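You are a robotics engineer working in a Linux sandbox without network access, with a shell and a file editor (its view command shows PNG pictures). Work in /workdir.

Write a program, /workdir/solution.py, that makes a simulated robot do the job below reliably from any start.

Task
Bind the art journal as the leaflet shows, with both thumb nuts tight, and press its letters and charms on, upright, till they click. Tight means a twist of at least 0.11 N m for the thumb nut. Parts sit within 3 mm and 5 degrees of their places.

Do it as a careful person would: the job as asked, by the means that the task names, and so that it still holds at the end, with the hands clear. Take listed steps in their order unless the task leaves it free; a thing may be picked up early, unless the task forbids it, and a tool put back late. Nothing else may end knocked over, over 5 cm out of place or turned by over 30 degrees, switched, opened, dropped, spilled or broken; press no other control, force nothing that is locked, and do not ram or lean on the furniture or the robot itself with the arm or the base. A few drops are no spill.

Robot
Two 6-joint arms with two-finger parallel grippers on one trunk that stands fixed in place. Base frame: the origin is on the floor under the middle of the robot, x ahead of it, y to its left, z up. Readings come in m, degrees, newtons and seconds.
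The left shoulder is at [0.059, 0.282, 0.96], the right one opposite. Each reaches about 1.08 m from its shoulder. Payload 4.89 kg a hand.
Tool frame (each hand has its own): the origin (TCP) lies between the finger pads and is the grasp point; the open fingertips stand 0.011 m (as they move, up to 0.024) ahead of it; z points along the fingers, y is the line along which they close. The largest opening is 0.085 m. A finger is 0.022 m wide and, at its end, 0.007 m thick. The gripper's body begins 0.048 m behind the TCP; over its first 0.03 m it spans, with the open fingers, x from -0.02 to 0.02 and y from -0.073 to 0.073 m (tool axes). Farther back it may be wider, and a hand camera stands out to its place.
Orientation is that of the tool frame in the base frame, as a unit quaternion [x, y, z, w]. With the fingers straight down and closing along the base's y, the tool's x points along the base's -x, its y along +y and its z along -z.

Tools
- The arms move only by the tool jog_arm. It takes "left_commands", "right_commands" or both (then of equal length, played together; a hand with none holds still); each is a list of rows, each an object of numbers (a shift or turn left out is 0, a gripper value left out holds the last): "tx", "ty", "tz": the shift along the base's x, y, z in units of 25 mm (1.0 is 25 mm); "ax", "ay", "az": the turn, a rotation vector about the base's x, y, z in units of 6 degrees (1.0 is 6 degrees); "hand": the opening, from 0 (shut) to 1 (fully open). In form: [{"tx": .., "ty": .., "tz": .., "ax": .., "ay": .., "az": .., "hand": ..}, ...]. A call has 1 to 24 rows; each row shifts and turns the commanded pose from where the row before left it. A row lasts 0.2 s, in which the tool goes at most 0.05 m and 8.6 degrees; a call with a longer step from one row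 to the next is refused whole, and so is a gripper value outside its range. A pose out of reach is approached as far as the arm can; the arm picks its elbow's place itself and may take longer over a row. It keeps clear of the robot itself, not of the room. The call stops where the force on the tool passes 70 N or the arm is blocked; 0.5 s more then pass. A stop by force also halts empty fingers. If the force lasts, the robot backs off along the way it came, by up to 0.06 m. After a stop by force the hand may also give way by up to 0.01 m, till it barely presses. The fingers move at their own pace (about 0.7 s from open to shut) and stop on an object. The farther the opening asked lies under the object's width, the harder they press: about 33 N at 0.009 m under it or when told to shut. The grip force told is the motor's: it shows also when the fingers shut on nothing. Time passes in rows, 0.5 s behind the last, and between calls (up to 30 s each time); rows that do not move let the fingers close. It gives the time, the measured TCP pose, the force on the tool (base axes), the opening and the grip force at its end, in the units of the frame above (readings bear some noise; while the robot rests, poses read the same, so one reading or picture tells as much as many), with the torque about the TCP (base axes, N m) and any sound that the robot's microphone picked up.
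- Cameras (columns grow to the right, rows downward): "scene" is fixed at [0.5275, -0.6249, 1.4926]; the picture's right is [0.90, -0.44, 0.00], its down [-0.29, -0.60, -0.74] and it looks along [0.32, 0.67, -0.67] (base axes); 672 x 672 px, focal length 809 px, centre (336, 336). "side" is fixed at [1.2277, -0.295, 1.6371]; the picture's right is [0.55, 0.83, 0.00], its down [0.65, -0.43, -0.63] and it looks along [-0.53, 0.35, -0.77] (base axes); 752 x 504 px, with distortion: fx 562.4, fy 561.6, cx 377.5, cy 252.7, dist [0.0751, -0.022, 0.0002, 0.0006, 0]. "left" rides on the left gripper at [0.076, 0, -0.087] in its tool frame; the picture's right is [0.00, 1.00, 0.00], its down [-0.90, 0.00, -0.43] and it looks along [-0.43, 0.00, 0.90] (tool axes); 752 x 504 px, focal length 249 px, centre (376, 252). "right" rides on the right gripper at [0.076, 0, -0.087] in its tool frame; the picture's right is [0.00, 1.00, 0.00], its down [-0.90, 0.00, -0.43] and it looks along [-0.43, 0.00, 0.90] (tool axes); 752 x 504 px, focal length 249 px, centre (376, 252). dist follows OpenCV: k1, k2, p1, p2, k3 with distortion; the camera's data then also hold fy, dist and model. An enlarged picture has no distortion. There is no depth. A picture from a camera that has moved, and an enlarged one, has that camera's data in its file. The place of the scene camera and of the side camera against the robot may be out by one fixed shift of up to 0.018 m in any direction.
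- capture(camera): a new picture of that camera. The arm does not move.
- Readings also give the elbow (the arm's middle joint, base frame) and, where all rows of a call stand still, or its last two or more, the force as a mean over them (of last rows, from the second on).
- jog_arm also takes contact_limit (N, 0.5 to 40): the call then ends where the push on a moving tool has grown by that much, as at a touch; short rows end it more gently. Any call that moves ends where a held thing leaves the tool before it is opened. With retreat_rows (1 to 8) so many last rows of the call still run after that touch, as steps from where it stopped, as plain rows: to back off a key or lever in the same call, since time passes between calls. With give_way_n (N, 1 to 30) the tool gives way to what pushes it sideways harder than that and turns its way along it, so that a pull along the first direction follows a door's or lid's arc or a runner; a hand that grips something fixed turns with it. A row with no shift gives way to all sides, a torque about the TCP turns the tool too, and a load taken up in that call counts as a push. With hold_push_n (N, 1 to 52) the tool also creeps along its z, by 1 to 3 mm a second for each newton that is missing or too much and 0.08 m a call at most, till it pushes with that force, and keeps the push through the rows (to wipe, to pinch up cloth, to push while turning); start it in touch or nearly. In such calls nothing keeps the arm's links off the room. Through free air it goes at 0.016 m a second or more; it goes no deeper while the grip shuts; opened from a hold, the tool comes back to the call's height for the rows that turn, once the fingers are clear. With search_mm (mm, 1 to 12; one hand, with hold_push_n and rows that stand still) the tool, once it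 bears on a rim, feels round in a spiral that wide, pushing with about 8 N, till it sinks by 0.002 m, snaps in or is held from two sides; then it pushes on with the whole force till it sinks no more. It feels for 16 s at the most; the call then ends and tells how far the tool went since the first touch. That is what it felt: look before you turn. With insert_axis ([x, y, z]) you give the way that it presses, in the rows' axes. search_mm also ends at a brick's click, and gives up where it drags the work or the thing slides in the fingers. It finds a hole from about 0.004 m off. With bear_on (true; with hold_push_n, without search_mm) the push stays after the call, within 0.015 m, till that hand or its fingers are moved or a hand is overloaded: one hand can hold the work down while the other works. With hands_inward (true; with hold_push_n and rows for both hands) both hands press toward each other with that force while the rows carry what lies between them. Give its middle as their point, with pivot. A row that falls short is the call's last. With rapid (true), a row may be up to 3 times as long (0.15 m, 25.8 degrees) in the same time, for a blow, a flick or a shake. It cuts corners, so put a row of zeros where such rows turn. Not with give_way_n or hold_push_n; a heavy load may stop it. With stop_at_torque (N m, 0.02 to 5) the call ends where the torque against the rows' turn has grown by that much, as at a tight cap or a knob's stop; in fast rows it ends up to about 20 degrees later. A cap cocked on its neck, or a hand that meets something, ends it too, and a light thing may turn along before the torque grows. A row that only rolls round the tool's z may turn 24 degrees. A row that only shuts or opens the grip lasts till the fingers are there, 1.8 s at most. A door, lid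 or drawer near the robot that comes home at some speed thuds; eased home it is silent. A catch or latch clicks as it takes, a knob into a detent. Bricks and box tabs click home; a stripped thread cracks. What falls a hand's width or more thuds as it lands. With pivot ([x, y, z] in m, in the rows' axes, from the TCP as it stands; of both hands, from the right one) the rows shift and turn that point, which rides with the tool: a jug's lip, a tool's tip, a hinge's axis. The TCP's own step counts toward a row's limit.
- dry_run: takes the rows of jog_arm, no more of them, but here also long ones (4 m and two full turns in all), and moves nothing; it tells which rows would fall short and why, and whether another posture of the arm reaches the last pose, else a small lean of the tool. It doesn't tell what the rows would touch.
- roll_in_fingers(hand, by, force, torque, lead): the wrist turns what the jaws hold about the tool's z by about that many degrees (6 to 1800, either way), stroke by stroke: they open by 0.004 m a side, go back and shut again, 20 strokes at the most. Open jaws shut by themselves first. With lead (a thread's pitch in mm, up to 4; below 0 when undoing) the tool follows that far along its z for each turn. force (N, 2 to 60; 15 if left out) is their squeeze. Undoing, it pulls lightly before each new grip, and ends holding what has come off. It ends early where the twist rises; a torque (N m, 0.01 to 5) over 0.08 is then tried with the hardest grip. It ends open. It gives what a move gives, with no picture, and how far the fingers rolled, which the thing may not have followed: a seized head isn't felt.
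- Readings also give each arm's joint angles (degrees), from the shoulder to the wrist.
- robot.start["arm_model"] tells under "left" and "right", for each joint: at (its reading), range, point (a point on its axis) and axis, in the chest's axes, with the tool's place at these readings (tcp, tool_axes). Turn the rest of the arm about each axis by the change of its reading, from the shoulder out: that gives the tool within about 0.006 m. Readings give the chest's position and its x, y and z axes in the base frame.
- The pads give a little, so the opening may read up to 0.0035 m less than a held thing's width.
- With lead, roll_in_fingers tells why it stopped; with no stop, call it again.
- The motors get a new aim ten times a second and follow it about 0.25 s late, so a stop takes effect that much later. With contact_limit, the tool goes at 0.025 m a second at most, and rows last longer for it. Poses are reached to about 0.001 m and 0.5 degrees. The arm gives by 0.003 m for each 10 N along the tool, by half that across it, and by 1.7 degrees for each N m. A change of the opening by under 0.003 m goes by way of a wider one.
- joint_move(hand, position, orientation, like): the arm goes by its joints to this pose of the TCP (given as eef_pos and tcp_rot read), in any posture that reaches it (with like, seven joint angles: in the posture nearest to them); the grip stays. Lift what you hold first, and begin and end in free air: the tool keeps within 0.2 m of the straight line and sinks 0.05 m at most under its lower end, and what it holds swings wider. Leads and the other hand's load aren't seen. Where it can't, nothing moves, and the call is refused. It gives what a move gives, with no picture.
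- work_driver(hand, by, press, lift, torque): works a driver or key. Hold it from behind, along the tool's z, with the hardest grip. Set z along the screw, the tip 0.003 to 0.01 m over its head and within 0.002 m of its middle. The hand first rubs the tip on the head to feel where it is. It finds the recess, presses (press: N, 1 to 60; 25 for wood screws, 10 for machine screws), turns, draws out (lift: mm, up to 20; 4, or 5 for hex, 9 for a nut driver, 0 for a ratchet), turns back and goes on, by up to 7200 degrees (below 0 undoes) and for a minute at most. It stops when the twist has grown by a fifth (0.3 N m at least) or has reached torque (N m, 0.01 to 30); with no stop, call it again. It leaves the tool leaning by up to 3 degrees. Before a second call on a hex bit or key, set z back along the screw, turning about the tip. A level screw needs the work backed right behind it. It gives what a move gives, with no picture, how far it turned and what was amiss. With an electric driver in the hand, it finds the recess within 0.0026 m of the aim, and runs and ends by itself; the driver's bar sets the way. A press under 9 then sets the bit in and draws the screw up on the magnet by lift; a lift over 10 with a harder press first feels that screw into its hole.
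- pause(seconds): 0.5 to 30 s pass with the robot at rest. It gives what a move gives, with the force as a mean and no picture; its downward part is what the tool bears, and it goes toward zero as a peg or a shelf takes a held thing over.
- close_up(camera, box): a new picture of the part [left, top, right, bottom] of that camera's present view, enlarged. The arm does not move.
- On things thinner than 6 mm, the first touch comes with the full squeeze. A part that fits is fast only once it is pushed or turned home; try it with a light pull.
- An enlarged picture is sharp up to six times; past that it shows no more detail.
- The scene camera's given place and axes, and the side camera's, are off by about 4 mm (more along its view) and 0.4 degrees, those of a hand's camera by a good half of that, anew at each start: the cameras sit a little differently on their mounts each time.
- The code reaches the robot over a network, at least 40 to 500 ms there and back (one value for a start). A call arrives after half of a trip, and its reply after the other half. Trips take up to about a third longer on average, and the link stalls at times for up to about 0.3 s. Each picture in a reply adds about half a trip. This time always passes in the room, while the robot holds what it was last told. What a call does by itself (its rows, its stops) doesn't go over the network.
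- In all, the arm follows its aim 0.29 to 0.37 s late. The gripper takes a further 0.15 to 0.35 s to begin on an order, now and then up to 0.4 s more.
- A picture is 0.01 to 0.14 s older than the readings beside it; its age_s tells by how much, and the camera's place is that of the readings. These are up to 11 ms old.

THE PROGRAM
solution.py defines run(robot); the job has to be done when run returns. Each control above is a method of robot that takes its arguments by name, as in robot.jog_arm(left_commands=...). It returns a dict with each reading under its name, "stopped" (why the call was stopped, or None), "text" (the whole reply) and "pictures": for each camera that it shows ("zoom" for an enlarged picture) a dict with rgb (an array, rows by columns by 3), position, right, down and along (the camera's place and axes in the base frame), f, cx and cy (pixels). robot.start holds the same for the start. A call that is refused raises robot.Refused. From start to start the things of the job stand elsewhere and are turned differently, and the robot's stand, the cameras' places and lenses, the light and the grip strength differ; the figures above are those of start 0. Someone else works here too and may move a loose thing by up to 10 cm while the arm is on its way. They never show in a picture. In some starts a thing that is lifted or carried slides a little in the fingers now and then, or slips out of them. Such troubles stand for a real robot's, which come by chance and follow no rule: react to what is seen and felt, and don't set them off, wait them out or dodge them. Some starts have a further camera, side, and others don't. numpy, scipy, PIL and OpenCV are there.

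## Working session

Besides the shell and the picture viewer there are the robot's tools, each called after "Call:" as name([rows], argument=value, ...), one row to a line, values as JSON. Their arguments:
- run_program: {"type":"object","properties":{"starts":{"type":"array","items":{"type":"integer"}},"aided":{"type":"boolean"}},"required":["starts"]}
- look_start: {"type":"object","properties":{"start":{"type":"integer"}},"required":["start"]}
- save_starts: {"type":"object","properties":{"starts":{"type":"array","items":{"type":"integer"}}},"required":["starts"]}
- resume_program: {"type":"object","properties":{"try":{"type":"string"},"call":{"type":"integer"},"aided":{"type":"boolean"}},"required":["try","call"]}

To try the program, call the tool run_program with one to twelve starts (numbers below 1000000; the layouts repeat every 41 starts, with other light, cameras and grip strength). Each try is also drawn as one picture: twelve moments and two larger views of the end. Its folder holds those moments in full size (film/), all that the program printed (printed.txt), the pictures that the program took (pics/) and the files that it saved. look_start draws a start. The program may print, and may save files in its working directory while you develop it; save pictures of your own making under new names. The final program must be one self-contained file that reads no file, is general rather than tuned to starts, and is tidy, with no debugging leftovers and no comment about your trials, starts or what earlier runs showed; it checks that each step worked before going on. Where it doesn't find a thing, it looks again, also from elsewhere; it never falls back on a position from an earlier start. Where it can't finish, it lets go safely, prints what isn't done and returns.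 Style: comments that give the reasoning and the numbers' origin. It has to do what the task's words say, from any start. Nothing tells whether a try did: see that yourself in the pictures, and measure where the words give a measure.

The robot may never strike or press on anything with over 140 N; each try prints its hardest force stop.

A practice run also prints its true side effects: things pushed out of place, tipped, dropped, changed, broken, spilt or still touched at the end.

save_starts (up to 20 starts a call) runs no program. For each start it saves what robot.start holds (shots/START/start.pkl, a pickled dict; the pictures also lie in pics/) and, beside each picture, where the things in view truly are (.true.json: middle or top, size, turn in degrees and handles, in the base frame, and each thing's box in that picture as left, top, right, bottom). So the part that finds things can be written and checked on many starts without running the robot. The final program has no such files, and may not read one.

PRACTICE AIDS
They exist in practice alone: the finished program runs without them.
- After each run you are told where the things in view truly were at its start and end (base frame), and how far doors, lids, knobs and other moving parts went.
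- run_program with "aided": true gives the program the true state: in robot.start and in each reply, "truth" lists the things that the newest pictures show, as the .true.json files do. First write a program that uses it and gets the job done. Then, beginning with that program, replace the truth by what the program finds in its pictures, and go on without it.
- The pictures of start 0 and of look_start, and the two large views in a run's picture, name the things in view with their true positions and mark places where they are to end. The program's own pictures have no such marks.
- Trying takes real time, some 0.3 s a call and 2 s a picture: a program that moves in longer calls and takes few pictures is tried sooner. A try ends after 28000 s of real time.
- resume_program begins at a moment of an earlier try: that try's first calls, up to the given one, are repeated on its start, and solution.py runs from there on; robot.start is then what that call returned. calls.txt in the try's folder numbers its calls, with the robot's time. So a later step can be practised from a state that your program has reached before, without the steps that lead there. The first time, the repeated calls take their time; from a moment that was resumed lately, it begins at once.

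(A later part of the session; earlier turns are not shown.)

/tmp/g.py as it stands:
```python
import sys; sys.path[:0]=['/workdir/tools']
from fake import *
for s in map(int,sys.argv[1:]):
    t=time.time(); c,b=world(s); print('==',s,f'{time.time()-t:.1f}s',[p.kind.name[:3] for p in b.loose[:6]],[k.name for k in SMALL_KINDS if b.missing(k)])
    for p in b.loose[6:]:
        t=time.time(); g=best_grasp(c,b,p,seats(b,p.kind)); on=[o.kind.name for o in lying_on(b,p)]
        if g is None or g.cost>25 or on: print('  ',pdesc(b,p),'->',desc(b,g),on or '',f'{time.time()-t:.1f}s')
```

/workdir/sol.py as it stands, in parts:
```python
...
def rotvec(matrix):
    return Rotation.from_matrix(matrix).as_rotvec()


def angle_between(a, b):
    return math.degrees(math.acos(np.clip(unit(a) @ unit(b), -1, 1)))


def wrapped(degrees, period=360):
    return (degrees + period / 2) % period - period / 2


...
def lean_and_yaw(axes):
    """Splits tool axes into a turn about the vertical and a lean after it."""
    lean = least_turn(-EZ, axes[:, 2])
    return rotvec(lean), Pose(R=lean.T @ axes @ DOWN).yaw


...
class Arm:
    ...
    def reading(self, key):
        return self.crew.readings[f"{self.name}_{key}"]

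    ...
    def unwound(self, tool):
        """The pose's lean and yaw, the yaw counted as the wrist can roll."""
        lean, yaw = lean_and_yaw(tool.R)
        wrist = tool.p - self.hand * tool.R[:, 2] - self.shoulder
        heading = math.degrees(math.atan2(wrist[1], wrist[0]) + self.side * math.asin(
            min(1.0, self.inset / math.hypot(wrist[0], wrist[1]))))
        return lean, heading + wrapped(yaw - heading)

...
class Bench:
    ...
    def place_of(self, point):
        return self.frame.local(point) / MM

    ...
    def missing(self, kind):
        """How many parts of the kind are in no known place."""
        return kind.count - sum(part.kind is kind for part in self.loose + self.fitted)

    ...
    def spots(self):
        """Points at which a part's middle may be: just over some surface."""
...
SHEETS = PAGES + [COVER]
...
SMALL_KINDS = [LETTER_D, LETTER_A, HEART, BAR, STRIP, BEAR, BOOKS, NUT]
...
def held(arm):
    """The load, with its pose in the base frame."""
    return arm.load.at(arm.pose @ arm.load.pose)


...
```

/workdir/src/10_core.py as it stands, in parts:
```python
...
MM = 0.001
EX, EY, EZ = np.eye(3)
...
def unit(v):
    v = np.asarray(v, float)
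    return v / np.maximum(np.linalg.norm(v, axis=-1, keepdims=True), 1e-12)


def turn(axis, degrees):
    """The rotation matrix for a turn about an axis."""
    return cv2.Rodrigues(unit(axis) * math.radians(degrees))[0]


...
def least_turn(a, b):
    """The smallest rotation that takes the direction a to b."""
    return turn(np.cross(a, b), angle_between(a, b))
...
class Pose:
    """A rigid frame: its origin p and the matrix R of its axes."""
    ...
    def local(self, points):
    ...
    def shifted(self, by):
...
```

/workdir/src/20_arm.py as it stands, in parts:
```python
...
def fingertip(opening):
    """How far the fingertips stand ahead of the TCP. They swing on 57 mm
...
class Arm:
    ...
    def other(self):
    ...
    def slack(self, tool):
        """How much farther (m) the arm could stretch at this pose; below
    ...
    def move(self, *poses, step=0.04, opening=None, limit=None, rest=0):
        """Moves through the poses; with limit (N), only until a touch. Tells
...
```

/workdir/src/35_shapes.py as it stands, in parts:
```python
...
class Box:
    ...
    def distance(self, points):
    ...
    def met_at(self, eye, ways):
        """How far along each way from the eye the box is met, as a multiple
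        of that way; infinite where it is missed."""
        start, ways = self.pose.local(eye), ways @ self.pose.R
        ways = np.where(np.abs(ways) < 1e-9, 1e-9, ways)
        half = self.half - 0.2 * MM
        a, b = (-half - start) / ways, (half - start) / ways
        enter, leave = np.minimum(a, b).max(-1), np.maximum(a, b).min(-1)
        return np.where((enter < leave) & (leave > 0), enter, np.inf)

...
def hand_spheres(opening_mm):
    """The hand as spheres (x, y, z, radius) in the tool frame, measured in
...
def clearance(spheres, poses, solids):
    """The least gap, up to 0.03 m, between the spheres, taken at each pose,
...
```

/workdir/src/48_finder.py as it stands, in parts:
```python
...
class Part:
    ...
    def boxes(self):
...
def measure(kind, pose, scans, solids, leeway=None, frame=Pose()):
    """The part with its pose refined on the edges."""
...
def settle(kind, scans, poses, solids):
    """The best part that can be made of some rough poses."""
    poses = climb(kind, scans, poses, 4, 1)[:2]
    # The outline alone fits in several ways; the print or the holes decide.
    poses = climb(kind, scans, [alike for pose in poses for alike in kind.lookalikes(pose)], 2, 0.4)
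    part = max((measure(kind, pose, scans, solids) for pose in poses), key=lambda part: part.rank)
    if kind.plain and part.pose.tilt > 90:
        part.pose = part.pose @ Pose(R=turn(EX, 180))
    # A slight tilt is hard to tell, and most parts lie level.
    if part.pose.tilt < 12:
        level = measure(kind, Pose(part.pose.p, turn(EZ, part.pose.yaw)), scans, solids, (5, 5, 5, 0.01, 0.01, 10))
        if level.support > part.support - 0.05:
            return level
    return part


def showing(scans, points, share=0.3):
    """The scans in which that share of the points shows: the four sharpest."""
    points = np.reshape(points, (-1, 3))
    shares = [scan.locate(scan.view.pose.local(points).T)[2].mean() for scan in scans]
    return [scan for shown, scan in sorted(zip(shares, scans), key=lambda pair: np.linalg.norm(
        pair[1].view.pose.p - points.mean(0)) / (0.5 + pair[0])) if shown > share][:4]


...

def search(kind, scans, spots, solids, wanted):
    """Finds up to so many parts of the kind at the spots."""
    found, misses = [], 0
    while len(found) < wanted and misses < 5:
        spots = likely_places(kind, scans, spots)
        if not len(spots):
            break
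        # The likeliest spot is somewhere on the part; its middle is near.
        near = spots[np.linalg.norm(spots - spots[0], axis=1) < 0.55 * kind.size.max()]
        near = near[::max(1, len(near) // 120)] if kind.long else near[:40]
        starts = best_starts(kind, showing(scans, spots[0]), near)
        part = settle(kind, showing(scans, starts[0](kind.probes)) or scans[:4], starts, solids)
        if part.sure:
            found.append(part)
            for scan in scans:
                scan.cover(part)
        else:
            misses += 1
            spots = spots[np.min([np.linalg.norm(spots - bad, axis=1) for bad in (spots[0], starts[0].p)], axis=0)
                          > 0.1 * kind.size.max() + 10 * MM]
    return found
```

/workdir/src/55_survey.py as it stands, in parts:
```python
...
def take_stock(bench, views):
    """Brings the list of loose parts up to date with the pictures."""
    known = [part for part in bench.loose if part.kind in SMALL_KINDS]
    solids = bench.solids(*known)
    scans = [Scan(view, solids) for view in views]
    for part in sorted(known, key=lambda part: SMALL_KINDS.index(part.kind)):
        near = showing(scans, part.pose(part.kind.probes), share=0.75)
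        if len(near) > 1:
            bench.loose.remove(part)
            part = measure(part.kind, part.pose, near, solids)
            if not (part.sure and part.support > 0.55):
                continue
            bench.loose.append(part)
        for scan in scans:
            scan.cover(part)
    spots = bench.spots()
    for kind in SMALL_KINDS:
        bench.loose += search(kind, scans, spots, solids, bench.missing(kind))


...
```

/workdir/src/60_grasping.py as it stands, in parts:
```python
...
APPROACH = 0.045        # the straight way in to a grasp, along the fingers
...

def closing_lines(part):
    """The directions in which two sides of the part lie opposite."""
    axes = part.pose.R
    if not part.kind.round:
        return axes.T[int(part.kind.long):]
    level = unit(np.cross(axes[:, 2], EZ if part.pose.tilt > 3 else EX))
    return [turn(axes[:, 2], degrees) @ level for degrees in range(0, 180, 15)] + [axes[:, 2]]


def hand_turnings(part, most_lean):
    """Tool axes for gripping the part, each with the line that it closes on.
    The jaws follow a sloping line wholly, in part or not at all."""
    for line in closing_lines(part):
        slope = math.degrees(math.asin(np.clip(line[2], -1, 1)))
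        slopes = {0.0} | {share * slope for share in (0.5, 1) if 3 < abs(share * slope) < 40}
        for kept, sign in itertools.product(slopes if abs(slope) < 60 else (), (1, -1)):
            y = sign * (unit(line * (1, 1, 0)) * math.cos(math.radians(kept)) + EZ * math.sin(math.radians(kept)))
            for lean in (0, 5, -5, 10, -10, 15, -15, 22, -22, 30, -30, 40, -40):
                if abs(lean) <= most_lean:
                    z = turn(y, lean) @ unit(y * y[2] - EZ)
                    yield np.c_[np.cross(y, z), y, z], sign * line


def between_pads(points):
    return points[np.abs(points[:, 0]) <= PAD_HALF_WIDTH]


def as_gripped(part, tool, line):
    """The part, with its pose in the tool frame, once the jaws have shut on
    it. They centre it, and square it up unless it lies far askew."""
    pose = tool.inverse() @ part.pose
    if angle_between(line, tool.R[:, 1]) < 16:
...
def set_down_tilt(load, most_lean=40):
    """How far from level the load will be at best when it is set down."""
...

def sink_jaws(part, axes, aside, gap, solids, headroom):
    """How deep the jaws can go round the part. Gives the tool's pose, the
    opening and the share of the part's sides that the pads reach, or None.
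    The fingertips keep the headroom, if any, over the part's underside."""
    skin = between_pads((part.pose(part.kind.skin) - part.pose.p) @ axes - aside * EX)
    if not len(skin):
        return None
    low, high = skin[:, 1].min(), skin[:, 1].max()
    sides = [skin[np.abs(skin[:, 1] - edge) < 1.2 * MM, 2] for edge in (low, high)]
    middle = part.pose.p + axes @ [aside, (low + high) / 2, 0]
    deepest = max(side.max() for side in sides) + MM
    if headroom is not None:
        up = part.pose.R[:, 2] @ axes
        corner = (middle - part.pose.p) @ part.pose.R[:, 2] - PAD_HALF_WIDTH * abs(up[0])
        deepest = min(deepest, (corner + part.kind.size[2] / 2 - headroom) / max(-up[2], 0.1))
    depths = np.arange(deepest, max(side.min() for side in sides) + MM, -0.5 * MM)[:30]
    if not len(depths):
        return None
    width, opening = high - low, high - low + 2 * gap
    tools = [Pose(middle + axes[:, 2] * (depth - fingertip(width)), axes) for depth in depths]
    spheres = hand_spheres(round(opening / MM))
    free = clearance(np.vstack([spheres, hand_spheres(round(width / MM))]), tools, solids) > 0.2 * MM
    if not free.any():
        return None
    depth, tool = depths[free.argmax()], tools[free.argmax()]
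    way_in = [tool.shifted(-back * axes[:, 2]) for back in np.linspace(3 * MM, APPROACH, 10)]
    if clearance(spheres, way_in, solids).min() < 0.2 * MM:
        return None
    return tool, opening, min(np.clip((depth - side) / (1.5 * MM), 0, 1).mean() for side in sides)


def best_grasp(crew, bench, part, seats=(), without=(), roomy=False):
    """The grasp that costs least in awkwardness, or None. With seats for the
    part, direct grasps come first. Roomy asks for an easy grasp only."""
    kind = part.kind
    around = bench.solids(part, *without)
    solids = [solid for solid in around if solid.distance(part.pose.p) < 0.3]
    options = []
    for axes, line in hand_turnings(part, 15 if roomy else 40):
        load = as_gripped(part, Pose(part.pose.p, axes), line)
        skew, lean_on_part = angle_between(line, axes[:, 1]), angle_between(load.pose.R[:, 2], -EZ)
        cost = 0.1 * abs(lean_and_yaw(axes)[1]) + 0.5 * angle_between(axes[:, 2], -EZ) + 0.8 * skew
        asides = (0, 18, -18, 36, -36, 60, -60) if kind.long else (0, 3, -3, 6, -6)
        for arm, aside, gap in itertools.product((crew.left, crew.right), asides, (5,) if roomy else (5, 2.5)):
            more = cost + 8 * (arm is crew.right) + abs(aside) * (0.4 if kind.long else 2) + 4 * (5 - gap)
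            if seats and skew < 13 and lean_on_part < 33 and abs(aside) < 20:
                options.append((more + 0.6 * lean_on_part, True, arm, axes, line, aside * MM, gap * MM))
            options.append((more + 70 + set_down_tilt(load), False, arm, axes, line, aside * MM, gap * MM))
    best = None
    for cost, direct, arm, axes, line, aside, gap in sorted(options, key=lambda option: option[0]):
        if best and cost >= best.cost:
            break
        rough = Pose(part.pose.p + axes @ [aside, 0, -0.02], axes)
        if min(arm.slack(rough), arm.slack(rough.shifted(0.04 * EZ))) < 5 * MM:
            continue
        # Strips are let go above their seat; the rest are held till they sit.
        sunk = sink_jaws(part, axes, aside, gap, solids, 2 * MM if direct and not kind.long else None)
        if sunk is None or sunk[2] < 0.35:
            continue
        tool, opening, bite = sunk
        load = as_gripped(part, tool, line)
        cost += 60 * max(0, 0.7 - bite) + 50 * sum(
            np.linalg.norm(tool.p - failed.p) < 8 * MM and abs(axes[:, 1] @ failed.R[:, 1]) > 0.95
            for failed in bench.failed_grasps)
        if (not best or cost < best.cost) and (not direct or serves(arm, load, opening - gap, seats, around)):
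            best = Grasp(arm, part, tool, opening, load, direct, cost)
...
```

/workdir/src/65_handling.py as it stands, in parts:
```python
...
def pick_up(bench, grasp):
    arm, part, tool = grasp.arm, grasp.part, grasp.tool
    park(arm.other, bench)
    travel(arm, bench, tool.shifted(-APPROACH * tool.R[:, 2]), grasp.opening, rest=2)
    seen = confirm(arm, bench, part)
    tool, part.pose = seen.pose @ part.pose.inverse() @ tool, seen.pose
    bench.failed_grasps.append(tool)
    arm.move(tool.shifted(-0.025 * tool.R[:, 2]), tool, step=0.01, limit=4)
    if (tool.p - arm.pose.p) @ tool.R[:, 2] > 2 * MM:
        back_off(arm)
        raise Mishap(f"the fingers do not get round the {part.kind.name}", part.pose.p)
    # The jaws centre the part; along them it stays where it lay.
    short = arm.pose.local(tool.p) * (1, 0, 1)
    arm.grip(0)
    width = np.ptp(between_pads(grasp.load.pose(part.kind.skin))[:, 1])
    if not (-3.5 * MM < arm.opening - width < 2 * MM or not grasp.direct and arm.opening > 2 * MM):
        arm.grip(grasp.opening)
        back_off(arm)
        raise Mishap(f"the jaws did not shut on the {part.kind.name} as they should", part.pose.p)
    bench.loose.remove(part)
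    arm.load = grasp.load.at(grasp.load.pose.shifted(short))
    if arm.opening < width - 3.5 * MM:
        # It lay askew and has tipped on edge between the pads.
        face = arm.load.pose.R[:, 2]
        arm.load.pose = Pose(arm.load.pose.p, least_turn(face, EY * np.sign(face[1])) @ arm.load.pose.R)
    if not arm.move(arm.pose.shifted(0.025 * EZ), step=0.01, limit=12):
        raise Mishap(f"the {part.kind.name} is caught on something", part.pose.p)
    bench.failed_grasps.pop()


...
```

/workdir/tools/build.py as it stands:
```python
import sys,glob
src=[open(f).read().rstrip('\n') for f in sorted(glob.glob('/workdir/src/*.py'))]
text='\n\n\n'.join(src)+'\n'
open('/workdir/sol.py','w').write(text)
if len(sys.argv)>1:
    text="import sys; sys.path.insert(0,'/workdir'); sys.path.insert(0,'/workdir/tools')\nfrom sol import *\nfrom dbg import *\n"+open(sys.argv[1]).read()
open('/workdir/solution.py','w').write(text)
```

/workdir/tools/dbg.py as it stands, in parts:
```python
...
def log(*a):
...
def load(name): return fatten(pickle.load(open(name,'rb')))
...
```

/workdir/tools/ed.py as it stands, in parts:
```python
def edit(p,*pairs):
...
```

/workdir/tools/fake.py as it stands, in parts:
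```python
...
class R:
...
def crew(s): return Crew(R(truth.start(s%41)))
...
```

```bash
cd /workdir; cat > /tmp/e.py <<'E'
import sys; sys.path[:0]=['/workdir/tools']
from ed import edit
edit('src/48_finder.py',
(('''    # A slight tilt is hard to tell''','''

def showing'''),'''    # A slight tilt is hard to tell, and most parts lie level on something.
    if part.pose.tilt < 12:
        pose = Pose(part.pose.p, turn(EZ, part.pose.yaw))
        above = pose(kind.skin * (0.9, 0.9, 0)) + 4 * MM * EZ
        sink = min(solid.met_at(above, -EZ).min() for solid in solids) - 4.2 * MM - kind.size[2] / 2
        for drop, free in ((sink, 0.01), (0, 5)):
            if -5 * MM < drop < 3.2 * MM:
                level = measure(kind, pose.shifted(-drop * EZ), scans, solids, (5, 5, free, 0.01, 0.01, 10))
                if level.support > part.support - 0.07:
                    return level
    return part
'''),
('def search(kind, scans, spots, solids, wanted):\n    """Finds up to so many parts of the kind at the spots."""',
 'def search(kind, scans, spots, solids, wanted, known):\n    """Finds up to so many parts of the kind at the spots, besides those known."""'),
('''        if part.sure:
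            found''','''        if part.sure and all(other.boxes()[0].distance(part.pose.p) > 0.5 * MM for other in known + found):
            found'''))
edit('src/55_survey.py',('bench.missing(kind))','bench.missing(kind), bench.loose)'))
edit('src/60_grasping.py',
(('def closing_lines','def between_pads'),'''def closing_lines(part):
    """The directions in which two sides of the part lie opposite."""
    axes = part.pose.R
    if not part.kind.round:
        return list(axes.T[int(part.kind.long):])
    tilted = part.pose.tilt > 12
    level = unit(np.cross(axes[:, 2], EZ if tilted else EX))
    return [turn(axes[:, 2], degrees) @ level for degrees in range(0, 180, 30 if tilted else 15)] + [axes[:, 2]]


def hand_turnings(part, most_lean):
    """Tool axes for gripping the part, each with the line that it closes on.
    The jaws follow a sloping line wholly, in part or not at all; to get at a
    part they may also slope by themselves, or take it across its corners."""
    for line in closing_lines(part):
        slope = math.degrees(math.asin(np.clip(line[2], -1, 1)))
        if abs(slope) > 60:
            continue
        ways = [(0, 0)] + [(share * slope, 0) for share in (0.5, 1) if 3 < abs(share * slope) < 40]
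        if not part.kind.round and abs(slope) < 12:
            ways += [(more, 0) for more in (6, -6, 12, -12)] + [(0, 45)] * (not part.kind.long)
        for (kept, across), sign in itertools.product(ways, (1, -1)):
            level = turn(EZ, across) @ unit(line * (1, 1, 0))
            y = sign * (level * math.cos(math.radians(kept)) + EZ * math.sin(math.radians(kept)))
            for lean in (0, 5, -5, 10, -10, 15, -15, 22, -22, 30, -30, 40, -40):
                if abs(lean) <= most_lean:
                    z = turn(y, lean) @ unit(y * y[2] - EZ)
                    yield np.c_[np.cross(y, z), y, z], sign * line


'''),
('''    if not len(depths):
        return None
    width, opening = high - low, high - low + 2 * gap
    tools = [Pose(middle + axes[:, 2] * (depth - fingertip(width)), axes) for depth in depths]
    spheres = hand_spheres(round(opening / MM))
    free = clearance(np.vstack([spheres, hand_spheres(round(width / MM))]), tools, solids) > 0.2 * MM
    if not free.any():
        return None
    depth, tool = depths[free.argmax()], tools[free.argmax()]
    way_in = [tool.shifted(-back * axes[:, 2]) for back in np.linspace(3 * MM, APPROACH, 10)]
    if clearance(spheres, way_in, solids).min() < 0.2 * MM:
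        return None
    return tool, opening, min(np.clip((depth - side) / (1.5 * MM), 0, 1).mean() for side in sides)
''','''    bites = np.min([np.clip((depths[:, None] - side) / (1.5 * MM), 0, 1).mean(1) for side in sides], axis=0)
    width, opening = high - low, high - low + 2 * gap
    tools = [Pose(middle + axes[:, 2] * (depth - fingertip(width)), axes) for depth in depths[bites > 0.3]]
    spheres = hand_spheres(round(opening / MM))
    if not tools or blocked(spheres, tools[-1], solids):
        return None
    free = clearance(np.vstack([spheres, hand_spheres(round(width / MM))]), tools, solids) > 0.2 * MM
    tool = tools[free.argmax()]
    way_in = [tool.shifted(-back * axes[:, 2]) for back in np.linspace(3 * MM, APPROACH, 10)]
    if not free.any() or clearance(spheres, way_in, solids).min() < 0.2 * MM:
        return None
    return tool, opening, bites[free.argmax()]
'''),
('''def sink_jaws(''','''def blocked(spheres, tool, solids):
    centres = tool(spheres[:, :3])
    return any((solid.distance(centres) - spheres[:, 3]).min() < 0.2 * MM for solid in solids)


def sink_jaws('''),
('''    solids = [solid for solid in around if solid.distance(part.pose.p) < 0.3]
''','''    solids = sorted((solid for solid in around if solid.distance(part.pose.p) < 0.25), key=lambda solid: solid.distance(part.pose.p))
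'''),
('''        if sunk is None or sunk[2] < 0.35:''','''        if sunk is None:'''),
(('''        for arm, aside, gap in itertools.product((crew''','''        # Strips are let go'''),'''        rough = Pose(part.pose.p - 0.02 * axes[:, 2], axes)
        arms = [arm for arm in (crew.left, crew.right) if arm.slack(rough) > -0.05 * kind.long]
        for arm, aside, gap in itertools.product(arms, asides, (5,) if roomy else (5, 2.5)):
            more = cost + 8 * (arm is crew.right) + abs(aside) * (0.4 if kind.long else 2) + 4 * (5 - gap)
            if seats and skew < 13 and lean_on_part < 33 and abs(aside) < 20:
                options.append((more + 0.6 * lean_on_part, True, arm, axes, line, aside * MM, gap * MM))
            options.append((more + 70 + set_down_tilt(load), False, arm, axes, line, aside * MM, gap * MM))
    best = None
    for cost, direct, arm, axes, line, aside, gap in sorted(options, key=lambda option: option[0]):
        if best and cost >= best.cost:
            break
        rough = Pose(part.pose.p + axes @ [aside, 0, -0.02], axes)
        if min(arm.slack(rough), arm.slack(rough.shifted(0.04 * EZ))) < 5 * MM:
            continue
'''))
edit('src/65_handling.py',
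(('''    if arm.opening < width - 3.5 * MM:
        # It lay''','''    if not arm.move(arm.pose.shifted(0.025'''),'''    if arm.opening < width - 3.5 * MM:
        # It lay askew and has swung round between the pads.
        side = arm.load.pose.R[:, np.argmin(np.abs(part.kind.size - arm.opening))]
        arm.load.pose = Pose(arm.load.pose.p, least_turn(side, EY * np.sign(side[1])) @ arm.load.pose.R)
'''))
edit('src/35_shapes.py',('''        start, ways = self.pose.local(eye), ways @ self.pose.R''','''        start, ways = self.pose.local(eye), np.asarray(ways) @ self.pose.R'''))
E
python3 /tmp/e.py; python3 tools/build.py; rm /tmp/w*.pkl; python3 /tmp/g.py 0 1 3 4 5 6 9 11
```

```text
== 0 10.6s ['gre', 'fro', 'pin', 'pur', 'yel', 'blu'] []
   letter D [-96.8  43.4   5. ] y-131 t0 s0.84 m0.52 -> l D c61 yaw-41 lean10 o27 in[-6. -0. 26.]  1.0s
   spacer strip [120.9 371.   -7. ] y97 t0 s0.82 m0.79 -> l restage c104 yaw-83 lean0 o28 in[-60.   -0.   22.7]  0.3s
== 1 9.9s ['gre', 'fro', 'pin', 'pur', 'yel', 'blu'] []
   letter A [  3.4 281.4   5. ] y-174 t0 s0.79 m0.51 -> l D c45 yaw6 lean12 o32 in[ 3.  0. 25.]  0.4s
   heart charm [-22.6 362.1   5. ] y-168 t0 s0.84 m0.61 -> l D c50 yaw-45 lean15 o32 in[-3.  -0.  25.6]  0.8s
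   spacer strip [ 67.2 257.5  11. ] y92 t4 s0.74 m0.78 -> l D c37 yaw-88 lean5 o28 in[18.  -0.  26.2]  0.2s
   spacer strip [114.1 414.   -1.6] y163 t35 s0.89 m0.71 -> l restage c107 yaw-17 lean0 o27 in[18.  -0.1 18.1]  0.1s
   bear charm [ 73.  215.2   5. ] y1 t0 s0.46 m0.60 -> l D c10 yaw-89 lean0 o60 in[ 0.   0.  17.7] ['spacer strip'] 0.2s
   thumb nut [ 90.3 -34.9   3.7] y-38 t6 s0.69 m0.49 -> l D c35 yaw-0 lean11 o27 in[ 6.   0.  23.2]  0.6s
== 3 9.4s ['gre', 'fro', 'pin', 'pur', 'yel', 'blu'] []
   spacer strip [119.9 265.3   5.4] y66 t11 s0.85 m0.76 -> l D c25 yaw66 lean12 o28 in[18.   0.  23.5]  0.2s
   spacer strip [-114.  109.   -7.] y90 t0 s0.85 m0.78 -> NONE  1.1s
   bear charm [ 73.9 215.3   5. ] y0 t0 s0.57 m0.55 -> NONE ['spacer strip', 'spacer strip'] 1.3s
== 4 8.4s ['gre', 'fro', 'pin', 'pur', 'yel', 'blu'] []
   letter A [ 27.2 -74.3   5. ] y-131 t0 s0.92 m0.53 -> l restage c115 yaw-86 lean0 o40 in[ 0.  0. 19.]  1.8s
== 5 9.0s ['gre', 'fro', 'pin', 'pur', 'yel', 'blu'] ['thumb nut']
   heart charm [-94.4 -89.7   5. ] y87 t0 s0.91 m0.67 -> l D c25 yaw45 lean10 o32 in[ 0.   0.  22.9]  4.0s
   spacer strip [105.2 323.8  -6.1] y91 t83 s0.82 m0.51 -> NONE  0.5s
   books charm [ -49.3 -122.8    5. ] y-147 t0 s0.83 m0.51 -> r D c66 yaw-57 lean22 o30 in[-3.   0.  26.5]  3.3s
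   thumb nut [-112.4  -26.3    1. ] y165 t42 s0.73 m0.76 -> l D c29 yaw0 lean30 o27 in[-0.   0.  22.5]  0.4s
== 6 8.8s ['gre', 'fro', 'pin', 'pur', 'yel', 'blu'] []
   spacer strip [128.5 324.1  -7. ] y99 t0 s0.88 m0.82 -> l D c25 yaw-81 lean0 o28 in[18.   0.  23.2]  0.1s
   spacer strip [-114.2  420.8   -8.4] y90 t0 s0.88 m0.80 -> l D c39 yaw-90 lean0 o28 in[-18.    0.   24.2]  0.2s
   bear charm [ 73.8 215.6   5. ] y-0 t0 s0.57 m0.62 -> l D c10 yaw90 lean0 o60 in[ 0.   0.  17.7] ['spacer strip'] 0.2s
== 9 9.2s ['gre', 'fro', 'pin', 'pur', 'yel', 'blu'] []
   letter D [-81.9 419.1   1.7] y12 t38 s0.74 m0.49 -> l D c33 yaw-78 lean40 o32 in[-0.   0.  21.5]  0.2s
   spacer strip [118.2 388.3  -7. ] y97 t0 s0.78 m0.81 -> l restage c94 yaw-83 lean0 o28 in[-36.   -0.   22.7]  0.2s
   spacer strip [ 93.9 235.2   7.5] y166 t47 s0.81 m0.71 -> l restage c115 yaw-8 lean32 o28 in[18.   0.3 11.1]  0.1s
   bear charm [ 73.9 215.3   5. ] y-0 t0 s0.72 m0.55 -> l D c22 yaw90 lean0 o60 in[-6.   0.  17.7] ['spacer strip'] 0.2s
   books charm [-30.5 -77.    3.2] y106 t27 s0.60 m0.48 -> l restage c83 yaw-74 lean0 o37 in[ 0.   0.  20.7]  0.5s
== 11 8.8s ['gre', 'fro', 'pin', 'pur', 'yel', 'blu'] []
   spine bar [  1.8 161.5  12.8] y73 t89 s0.73 m0.48 -> l restage c140 yaw73 lean0 o17 in[ 0.   0.  21.8]  0.3s
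   spacer strip [117.6 317.2  -2.2] y92 t0 s0.66 m0.73 -> NONE  0.6s
   spacer strip [ 50.3 373.   10.7] y103 t6 s0.68 m0.70 -> l D c19 yaw-77 lean5 o28 in[-18.    0.   21.2] ['spacer strip'] 0.1s
```

```bash
cd /workdir; cat > tools/spy.py <<'E'
"""dev wrapper: logs what the program does; saves views"""
import sol, dbg, time, pickle, traceback, cv2, numpy as np
from sol import *
from dbg import log
S=dict(crew=None,bench=None,views=[],truth=[],depth=0,t0=time.time())
def now(): return S['crew'].readings['time_s'] if S['crew'] else 0
def L(*a): log(f'{now():7.1f}'+' '*S['depth'],*a)
def place(p): return S['bench'].place_of(p).round(1) if S['bench'] else (np.array(p)*1000).round(1)
def terr(p):
    T=[t for t in S['truth'] if t['name'][:5]==p.kind.name[:5] or (p.kind in SHEETS and t['name'][:4]==p.kind.name[:4])]
    if not T: return ''
    t=min(T,key=lambda t:np.linalg.norm(p.pose.p-t['centre'])); d=(p.pose.p-t['centre'])*1000
    return f" | err{d.round(1)} ty{t.get('yaw',0)+90:.0f} tt{t.get('tilt',0)}"
def pd(p): return f"{p.kind.name} {place(p.pose.p)} y{p.pose.yaw:.1f} t{p.pose.tilt:.1f} s{p.support:.2f} m{p.merit:.2f}"+terr(p)
def gd(g):
    if g is None: return 'NONE'
    l,y=lean_and_yaw(g.tool.R)
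    return f"{g.arm.name[0]} {'D' if g.direct else 'restage'} c{g.cost:.0f} yaw{y:.0f} lean{np.degrees(np.linalg.norm(l)):.0f} o{g.opening*1000:.0f} in{(g.load.pose.p*1000).round(1)}"
def st(arm): return f"{arm.name[0]} p{place(arm.pose.p)} F{arm.reading('contact_force')} T{arm.reading('wrist_torque')} w{arm.opening*1000:.1f}/{arm.reading('gripper_force')}"
def wrap(name,before=None,after=None,owner=sol,nest=False):
    f=getattr(owner,name)
    def g(*a,**k):
        if before: before(*a,**k)
        S['depth']+=nest
        try: r=f(*a,**k)
        finally: S['depth']-=nest
        if after: after(r,*a,**k)
        return r
    setattr(owner,name,g)
def snap():
    b=S['bench']
    return None if b is None else dict(frame=b.frame,stack_top=b.stack_top,on_top=list(b.on_top),rack_unseen=b.rack_unseen,
        loose=[(p.kind.name,p.pose,p.support,p.merit) for p in b.loose],fitted=[(p.kind.name,p.pose) for p in b.fitted],
        loads={a.name:(a.load.kind.name,a.load.pose) for a in (S['crew'].left,S['crew'].right) if a.load},
        mounts={a.name:a.mount for a in (S['crew'].left,S['crew'].right)},failed=list(b.failed_grasps))
def on_look(v,arm,*a):
    S['truth']=S.get('last',{}).get('truth',[]) or []
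    v.n=len(S['views']); S['views'].append((v,now(),snap(),S['truth']))
def dump():
    out=[]
    for v,t,sn,tr in S['views']:
        if not hasattr(v,'jpg'): v.jpg=cv2.imencode('.jpg',v.rgb,[1,96,cv2.IMWRITE_JPEG_SAMPLING_FACTOR,cv2.IMWRITE_JPEG_SAMPLING_FACTOR_444])[1]
        out.append(dict(jpg=v.jpg,f=v.f,centre=v.centre,pose=v.pose,tool=v.tool,hands=v.hands,who=v.arm.name,t=t,snap=sn,truth=tr))
    pickle.dump(dict(views=out,end=snap()),open('V.pkl','wb'))
def install(robot):
    cu=robot.close_up
    def close_up(**k):
        S['last']=cu(**k); return S['last']
    class P:
        def __getattr__(s,n): return close_up if n=='close_up' else getattr(robot,n)
    wrap('__init__',after=lambda r,c,*a:S.update(crew=c),owner=Crew)
    def noted(r,c,reply):
        if reply.get('heard'): L('HEARD',reply['heard'])
        s=reply.get('stopped')
        if s and 'changed by as much' not in s: L('STOP',s[:150])
    wrap('note',after=noted,owner=Crew)
    wrap('look',after=on_look,owner=Arm)
    wrap('find_bench',after=lambda r,c:S.update(bench=r[0]))
    wrap('survey',after=lambda b,c:L('bench',(b.frame.p*1000).round(1),round(b.frame.yaw,2),[p.kind.name[:3] for p in b.loose[:6]],[round(p.support,2) for p in b.loose[:6]]))
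    def stock0(b,vs): S['before']={id(p):p for p in b.loose}; S['old']=[(p.kind,p.pose.p) for p in b.loose]; S['truth']=[t for v in vs for t in S['views'][v.n][3]]
    def stock1(r,b,vs):
        L('stock views',[v.n for v in vs],'missing',[k.name for k in SMALL_KINDS+SHEETS if b.missing(k)])
        for p in b.loose:
            if p.kind in SMALL_KINDS and not any(k is p.kind and np.linalg.norm(q-p.pose.p)<.001 for k,q in S['old']): L('   ',pd(p))
    wrap('take_stock',stock0,stock1)
    wrap('persist',before=lambda c,b,step,*d:L('=====',step.__name__,[getattr(x,'name',None) or (x if np.ndim(x) or isinstance(x,int) else '') for x in d],f'real {time.time()-S["t0"]:.0f}'),after=lambda *a:dump())
    wrap('__init__',after=lambda r,m,text,p:L('MISHAP',text,place(p),'view',len(S['views'])-1,st(S['crew'].left),st(S['crew'].right)),owner=Mishap)
    wrap('pick_up',lambda b,g:L('pick',pd(g.part),'->',gd(g)),lambda r,b,g:L('picked',st(g.arm)),nest=True)
    wrap('confirm',after=lambda r,arm,b,p:L('confirm',len(S['views'])-1,pd(r)))
    wrap('set_down',lambda arm,b:L('set_down',arm.load.kind.name),lambda r,arm,b:L('set at',place(r),st(arm),'lean',round(angle_between(arm.pose.R[:,2],-EZ))),nest=True)
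    wrap('drag',lambda c,b,p:L('drag',pd(p)),lambda r,c,b,p:L('dragged to',None if r is None else place(r)),nest=True)
    wrap('free_up',lambda c,b,p:L('free_up',pd(p)),nest=True)
    def ml0(arm,b,vs): S['was']=arm.load.pose
    def ml1(r,arm,b,vs):
        d=(arm.load.pose.p-S['was'].p)*1000; w=np.degrees(rotvec(arm.load.pose.R@S['was'].R.T))
        L('load',[v.n for v in vs],f'moved {r*1000:.1f}',d.round(1),w.round(1),pd(sol.held(arm)))
    wrap('measure_load',ml0,ml1)
    wrap('align',after=lambda r,arm,pose,about:L('aligned',place(sol.held(arm).pose(about)),'want',place(pose(about)),f'yaw {wrapped(sol.held(arm).pose.yaw-pose.yaw):.1f} tilt {sol.held(arm).pose.tilt:.1f}'))
    def moved(r,arm,*poses,**k):
        if k.get('limit') and not r: L('touch',st(arm),'short',((poses[-1].p-arm.pose.p)*1000).round(1))
    wrap('move',after=moved,owner=Arm)
    def jogged(r,arm,rows,**k):
        if 'hold_push_n' in k: L('push',len(rows),r,st(arm),f'yaw {arm.unwound(arm.pose)[1]:.0f}')
    wrap('jog',after=jogged,owner=Arm)
    wrap('engage',after=lambda r,arm,*a,**k:L('engaged',place(sol.held(arm).pose.p)),nest=True)
    wrap('lower',after=lambda r,arm,*a:L('lowered',r,place(sol.held(arm).pose.p)))
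    wrap('stroke_range',after=lambda r,*a:L('strokes',r))
    wrap('measure_cover',after=lambda r,*a:L('cover',pd(r)))
    def measured(r,kind,pose,scans,*a,**k):
        if kind in SHEETS and len(scans)==1 and not S['crew'].right.load: L('sheet',scans[0].view.n,pd(r))
    wrap('measure',after=measured)
    return P()
def spied(robot,job=None):
    try: (job or sol.run)(install(robot))
    except BaseException:
        L(traceback.format_exc()); print(traceback.format_exc()[-300:])
    finally: dump(); L('END real',round(time.time()-S['t0']),'cpu',round(time.process_time()))
E
cat > exp/full.py <<'E'
import spy
def run(robot): spy.spied(robot)
E
python3 tools/build.py exp/full.py
```

```text
(no output)
```

Call:
run_program(starts=[4,7,8,19], aided=true)

```text
start 4: the program ran to its end; ended at 830 s after 391 calls; force stops 0; side effects: none; picture: runs/018_start4/film.png
truly, at the start (base frame, m): pink journal page middle [0.708, -0.187, 0.843], turned 90.0 degrees; spacer strip middle [0.624, 0.385, 0.799], turned 0.0 degrees; yellow journal page middle [0.708, -0.277, 0.843], turned 90.0 degrees; spacer strip middle [0.666, 0.385, 0.799], turned 0.0 degrees; green journal page middle [0.708, -0.097, 0.843], turned 90.0 degrees; spacer strip middle [0.708, 0.385, 0.799], turned 0.0 degrees; blue journal page middle [0.708, -0.322, 0.843], turned 90.0 degrees; spacer strip middle [0.75, 0.385, 0.799], turned 0.0 degrees; purple journal page middle [0.708, -0.232, 0.843], turned 90.0 degrees; spacer strip middle [0.792, 0.385, 0.799], turned 0.0 degrees; front cover middle [0.708, -0.143, 0.843], turned 90.0 degrees; spine bar middle [0.708, 0.166, 0.8], turned -90.0 degrees; thumb nut middle [0.595, 0.006, 0.791], turned 129.0 degrees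; thumb nut middle [0.771, 0.222, 0.795], turned -26.0 degrees; letter tile middle [0.635, -0.037, 0.794], turned -80.0 degrees; letter tile middle [0.735, -0.015, 0.794], turned 139.0 degrees
truly, at the end (base frame, m): pink journal page middle [0.707, 0.06, 0.826], turned -91.0 degrees; spacer strip middle [0.708, 0.103, 0.827], turned -90.0 degrees; yellow journal page middle [0.707, 0.06, 0.833], turned -91.0 degrees; spacer strip middle [0.708, 0.104, 0.852], turned -90.0 degrees; green journal page middle [0.707, 0.06, 0.839], turned -91.0 degrees; spacer strip middle [0.708, 0.104, 0.834], turned 90.0 degrees; blue journal page middle [0.707, 0.06, 0.846], turned -91.0 degrees; spacer strip middle [0.708, 0.104, 0.84], turned -90.0 degrees; purple journal page middle [0.707, 0.06, 0.852], turned -91.0 degrees; spacer strip middle [0.708, 0.103, 0.846], turned -91.0 degrees; front cover middle [0.707, 0.06, 0.86], turned -91.0 degrees; spine bar middle [0.707, 0.104, 0.861], turned -91.0 degrees; thumb nut middle [0.748, 0.104, 0.871], turned 137.0 degrees; thumb nut middle [0.668, 0.104, 0.876], turned -106.0 degrees; letter tile middle [0.657, 0.071, 0.865], turned -91.0 degrees; letter tile middle [0.735, -0.015, 0.794], turned 139.0 degrees
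Trying again: the letter A is not where it was seen.
Trying again: the letter A is not where it was seen.
Trying again: the letter A is not where it was seen.
Trying again: the letter A is not where it was seen.
Trying again: the letter A is not where it was seen.
Trying again: the letter A is not where it was seen.
Trying again: the letter A is not where it was seen.
Trying again: the letter A is not where it was seen.
Stopped: the letter A is not where it was seen.

start 7: the program ran to its end; ended at 922 s after 451 calls; force stops 0; side effects: none; picture: runs/018_start7/film.png
truly, at the start (base frame, m): pink journal page middle [0.708, -0.287, 0.843], turned 90.0 degrees; spacer strip middle [0.624, 0.285, 0.799], turned 0.0 degrees; yellow journal page middle [0.708, -0.377, 0.843], turned 90.0 degrees; spacer strip middle [0.668, 0.321, 0.797], turned 171.0 degrees; green journal page middle [0.708, -0.197, 0.843], turned 90.0 degrees; spacer strip middle [0.708, 0.285, 0.799], turned 0.0 degrees; blue journal page middle [0.708, -0.422, 0.843], turned 90.0 degrees; spacer strip middle [0.751, 0.308, 0.797], turned -176.0 degrees; purple journal page middle [0.708, -0.332, 0.843], turned 90.0 degrees; spacer strip middle [0.792, 0.285, 0.799], turned 0.0 degrees; front cover middle [0.708, -0.243, 0.843], turned 90.0 degrees; spine bar middle [0.708, 0.066, 0.8], turned -90.0 degrees; thumb nut middle [0.675, 0.175, 0.795], turned -90.0 degrees; thumb nut middle [0.786, 0.12, 0.795], turned -90.0 degrees; letter tile middle [0.631, 0.11, 0.794], turned 164.0 degrees; letter tile middle [0.68, 0.12, 0.794], turned -90.0 degrees
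truly, at the end (base frame, m): pink journal page middle [0.707, -0.04, 0.826], turned -91.0 degrees; spacer strip middle [0.708, 0.003, 0.834], turned 90.0 degrees; yellow journal page middle [0.707, -0.04, 0.832], turned -91.0 degrees; spacer strip middle [0.708, 0.003, 0.853], turned 89.0 degrees; green journal page middle [0.707, -0.04, 0.839], turned -91.0 degrees; spacer strip middle [0.708, 0.004, 0.827], turned 90.0 degrees; blue journal page middle [0.707, -0.041, 0.845], turned -91.0 degrees; spacer strip middle [0.708, 0.004, 0.84], turned -90.0 degrees; purple journal page middle [0.707, -0.041, 0.852], turned -91.0 degrees; spacer strip middle [0.708, 0.003, 0.846], turned -90.0 degrees; front cover middle [0.707, -0.041, 0.859], turned -91.0 degrees; spine bar middle [0.708, 0.004, 0.862], turned -90.0 degrees; thumb nut middle [0.668, 0.004, 0.871], turned 21.0 degrees; thumb nut middle [0.748, 0.004, 0.875], turned -170.0 degrees; letter tile middle [0.657, -0.03, 0.864], turned -91.0 degrees; letter tile middle [0.657, -0.052, 0.864], turned -91.0 degrees
Trying again: the spacer strip is not where it was seen.
Trying again: the jaws did not shut on the thumb nut as they should.
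The journal is bound and its letters and charms are on.

start 8: the program ran to its end; ended at 1233 s after 600 calls; force stops 0; side effects: none; picture: runs/018_start8/film.png
truly, at the start (base frame, m): pink journal page middle [0.708, -0.187, 0.843], turned 90.0 degrees; spacer strip middle [0.673, 0.236, 0.791], turned 61.0 degrees; yellow journal page middle [0.708, -0.277, 0.843], turned 90.0 degrees; spacer strip middle [0.666, 0.385, 0.799], turned 0.0 degrees; green journal page middle [0.708, -0.097, 0.843], turned 90.0 degrees; spacer strip middle [0.708, 0.385, 0.799], turned 0.0 degrees; blue journal page middle [0.708, -0.322, 0.843], turned 90.0 degrees; spacer strip middle [0.75, 0.385, 0.799], turned 0.0 degrees; purple journal page middle [0.708, -0.232, 0.843], turned 90.0 degrees; spacer strip middle [0.786, 0.436, 0.798], turned -176.0 degrees; front cover middle [0.708, -0.143, 0.843], turned 90.0 degrees; spine bar middle [0.708, 0.166, 0.8], turned -90.0 degrees; thumb nut middle [0.589, 0.319, 0.786], turned -175.0 degrees; thumb nut middle [0.777, 0.203, 0.795], turned 75.0 degrees; letter tile middle [0.612, 0.1, 0.794], turned 15.0 degrees; letter tile middle [0.652, 0.275, 0.794], turned -127.0 degrees
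truly, at the end (base frame, m): pink journal page middle [0.708, 0.06, 0.826], turned -90.0 degrees; spacer strip middle [0.708, 0.104, 0.853], turned -89.0 degrees; yellow journal page middle [0.707, 0.06, 0.833], turned -91.0 degrees; spacer strip middle [0.707, 0.104, 0.84], turned -89.0 degrees; green journal page middle [0.707, 0.06, 0.839], turned -90.0 degrees; spacer strip middle [0.708, 0.104, 0.834], turned 90.0 degrees; blue journal page middle [0.708, 0.06, 0.845], turned -90.0 degrees; spacer strip middle [0.707, 0.104, 0.827], turned -90.0 degrees; purple journal page middle [0.708, 0.06, 0.852], turned -90.0 degrees; spacer strip middle [0.708, 0.104, 0.846], turned -90.0 degrees; front cover middle [0.708, 0.061, 0.859], turned -90.0 degrees; spine bar middle [0.708, 0.105, 0.862], turned -90.0 degrees; thumb nut middle [0.748, 0.104, 0.874], turned 10.0 degrees; thumb nut middle [0.668, 0.104, 0.872], turned 144.0 degrees; letter tile middle [0.658, 0.027, 0.864], turned -90.0 degrees; letter tile middle [0.658, 0.049, 0.864], turned -90.0 degrees
Trying again: the spacer strip slipped out of the fingers.
Trying again: the letter D does not go on.
The journal is bound and its letters and charms are on.

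start 19: the program ran to its end; ended at 780 s after 351 calls; force stops 0; side effects: none; picture: runs/018_start19/film.png
truly, at the start (base frame, m): pink journal page middle [0.858, -0.237, 0.843], turned 90.0 degrees; spacer strip middle [0.777, 0.395, 0.799], turned -5.0 degrees; yellow journal page middle [0.858, -0.327, 0.843], turned 90.0 degrees; spacer strip middle [0.946, 0.27, 0.8], turned 1.0 degrees; green journal page middle [0.858, -0.147, 0.843], turned 90.0 degrees; spacer strip middle [0.81, 0.097, 0.796], turned 100.0 degrees; blue journal page middle [0.858, -0.372, 0.843], turned 90.0 degrees; spacer strip middle [0.9, 0.335, 0.799], turned 0.0 degrees; purple journal page middle [0.858, -0.282, 0.843], turned 90.0 degrees; spacer strip middle [0.974, 0.333, 0.791], turned 16.0 degrees; front cover middle [0.858, -0.193, 0.843], turned 90.0 degrees; spine bar middle [0.875, -0.086, 0.792], turned -88.0 degrees; thumb nut middle [0.825, 0.225, 0.795], turned -90.0 degrees; thumb nut middle [0.833, 0.149, 0.795], turned -81.0 degrees; letter tile middle [0.749, 0.139, 0.792], turned -39.0 degrees; letter tile middle [0.892, -0.113, 0.794], turned -167.0 degrees
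truly, at the end (base frame, m): pink journal page middle [0.857, 0.01, 0.826], turned -91.0 degrees; spacer strip middle [0.858, 0.054, 0.834], turned -90.0 degrees; yellow journal page middle [0.857, 0.01, 0.832], turned -91.0 degrees; spacer strip middle [0.858, 0.054, 0.84], turned 90.0 degrees; green journal page middle [0.857, 0.01, 0.839], turned -91.0 degrees; spacer strip middle [0.812, 0.094, 0.791], turned 111.0 degrees; blue journal page middle [0.857, 0.01, 0.845], turned -91.0 degrees; spacer strip middle [0.858, 0.054, 0.827], turned -90.0 degrees; purple journal page middle [0.857, 0.01, 0.852], turned -91.0 degrees; spacer strip middle [0.859, 0.055, 0.846], turned 90.0 degrees; front cover middle [0.858, -0.193, 0.843], turned 90.0 degrees; spine bar middle [0.897, -0.086, 0.792], turned -88.0 degrees; thumb nut middle [0.825, 0.225, 0.795], turned -90.0 degrees; thumb nut middle [0.833, 0.149, 0.795], turned -81.0 degrees; letter tile middle [0.742, 0.144, 0.79], turned -41.0 degrees; letter tile middle [0.936, -0.112, 0.794], turned -167.0 degrees
Trying again: the spacer strip is not where it was seen.
Stopped: the spacer strip cannot be got into a hand the right way up.
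```

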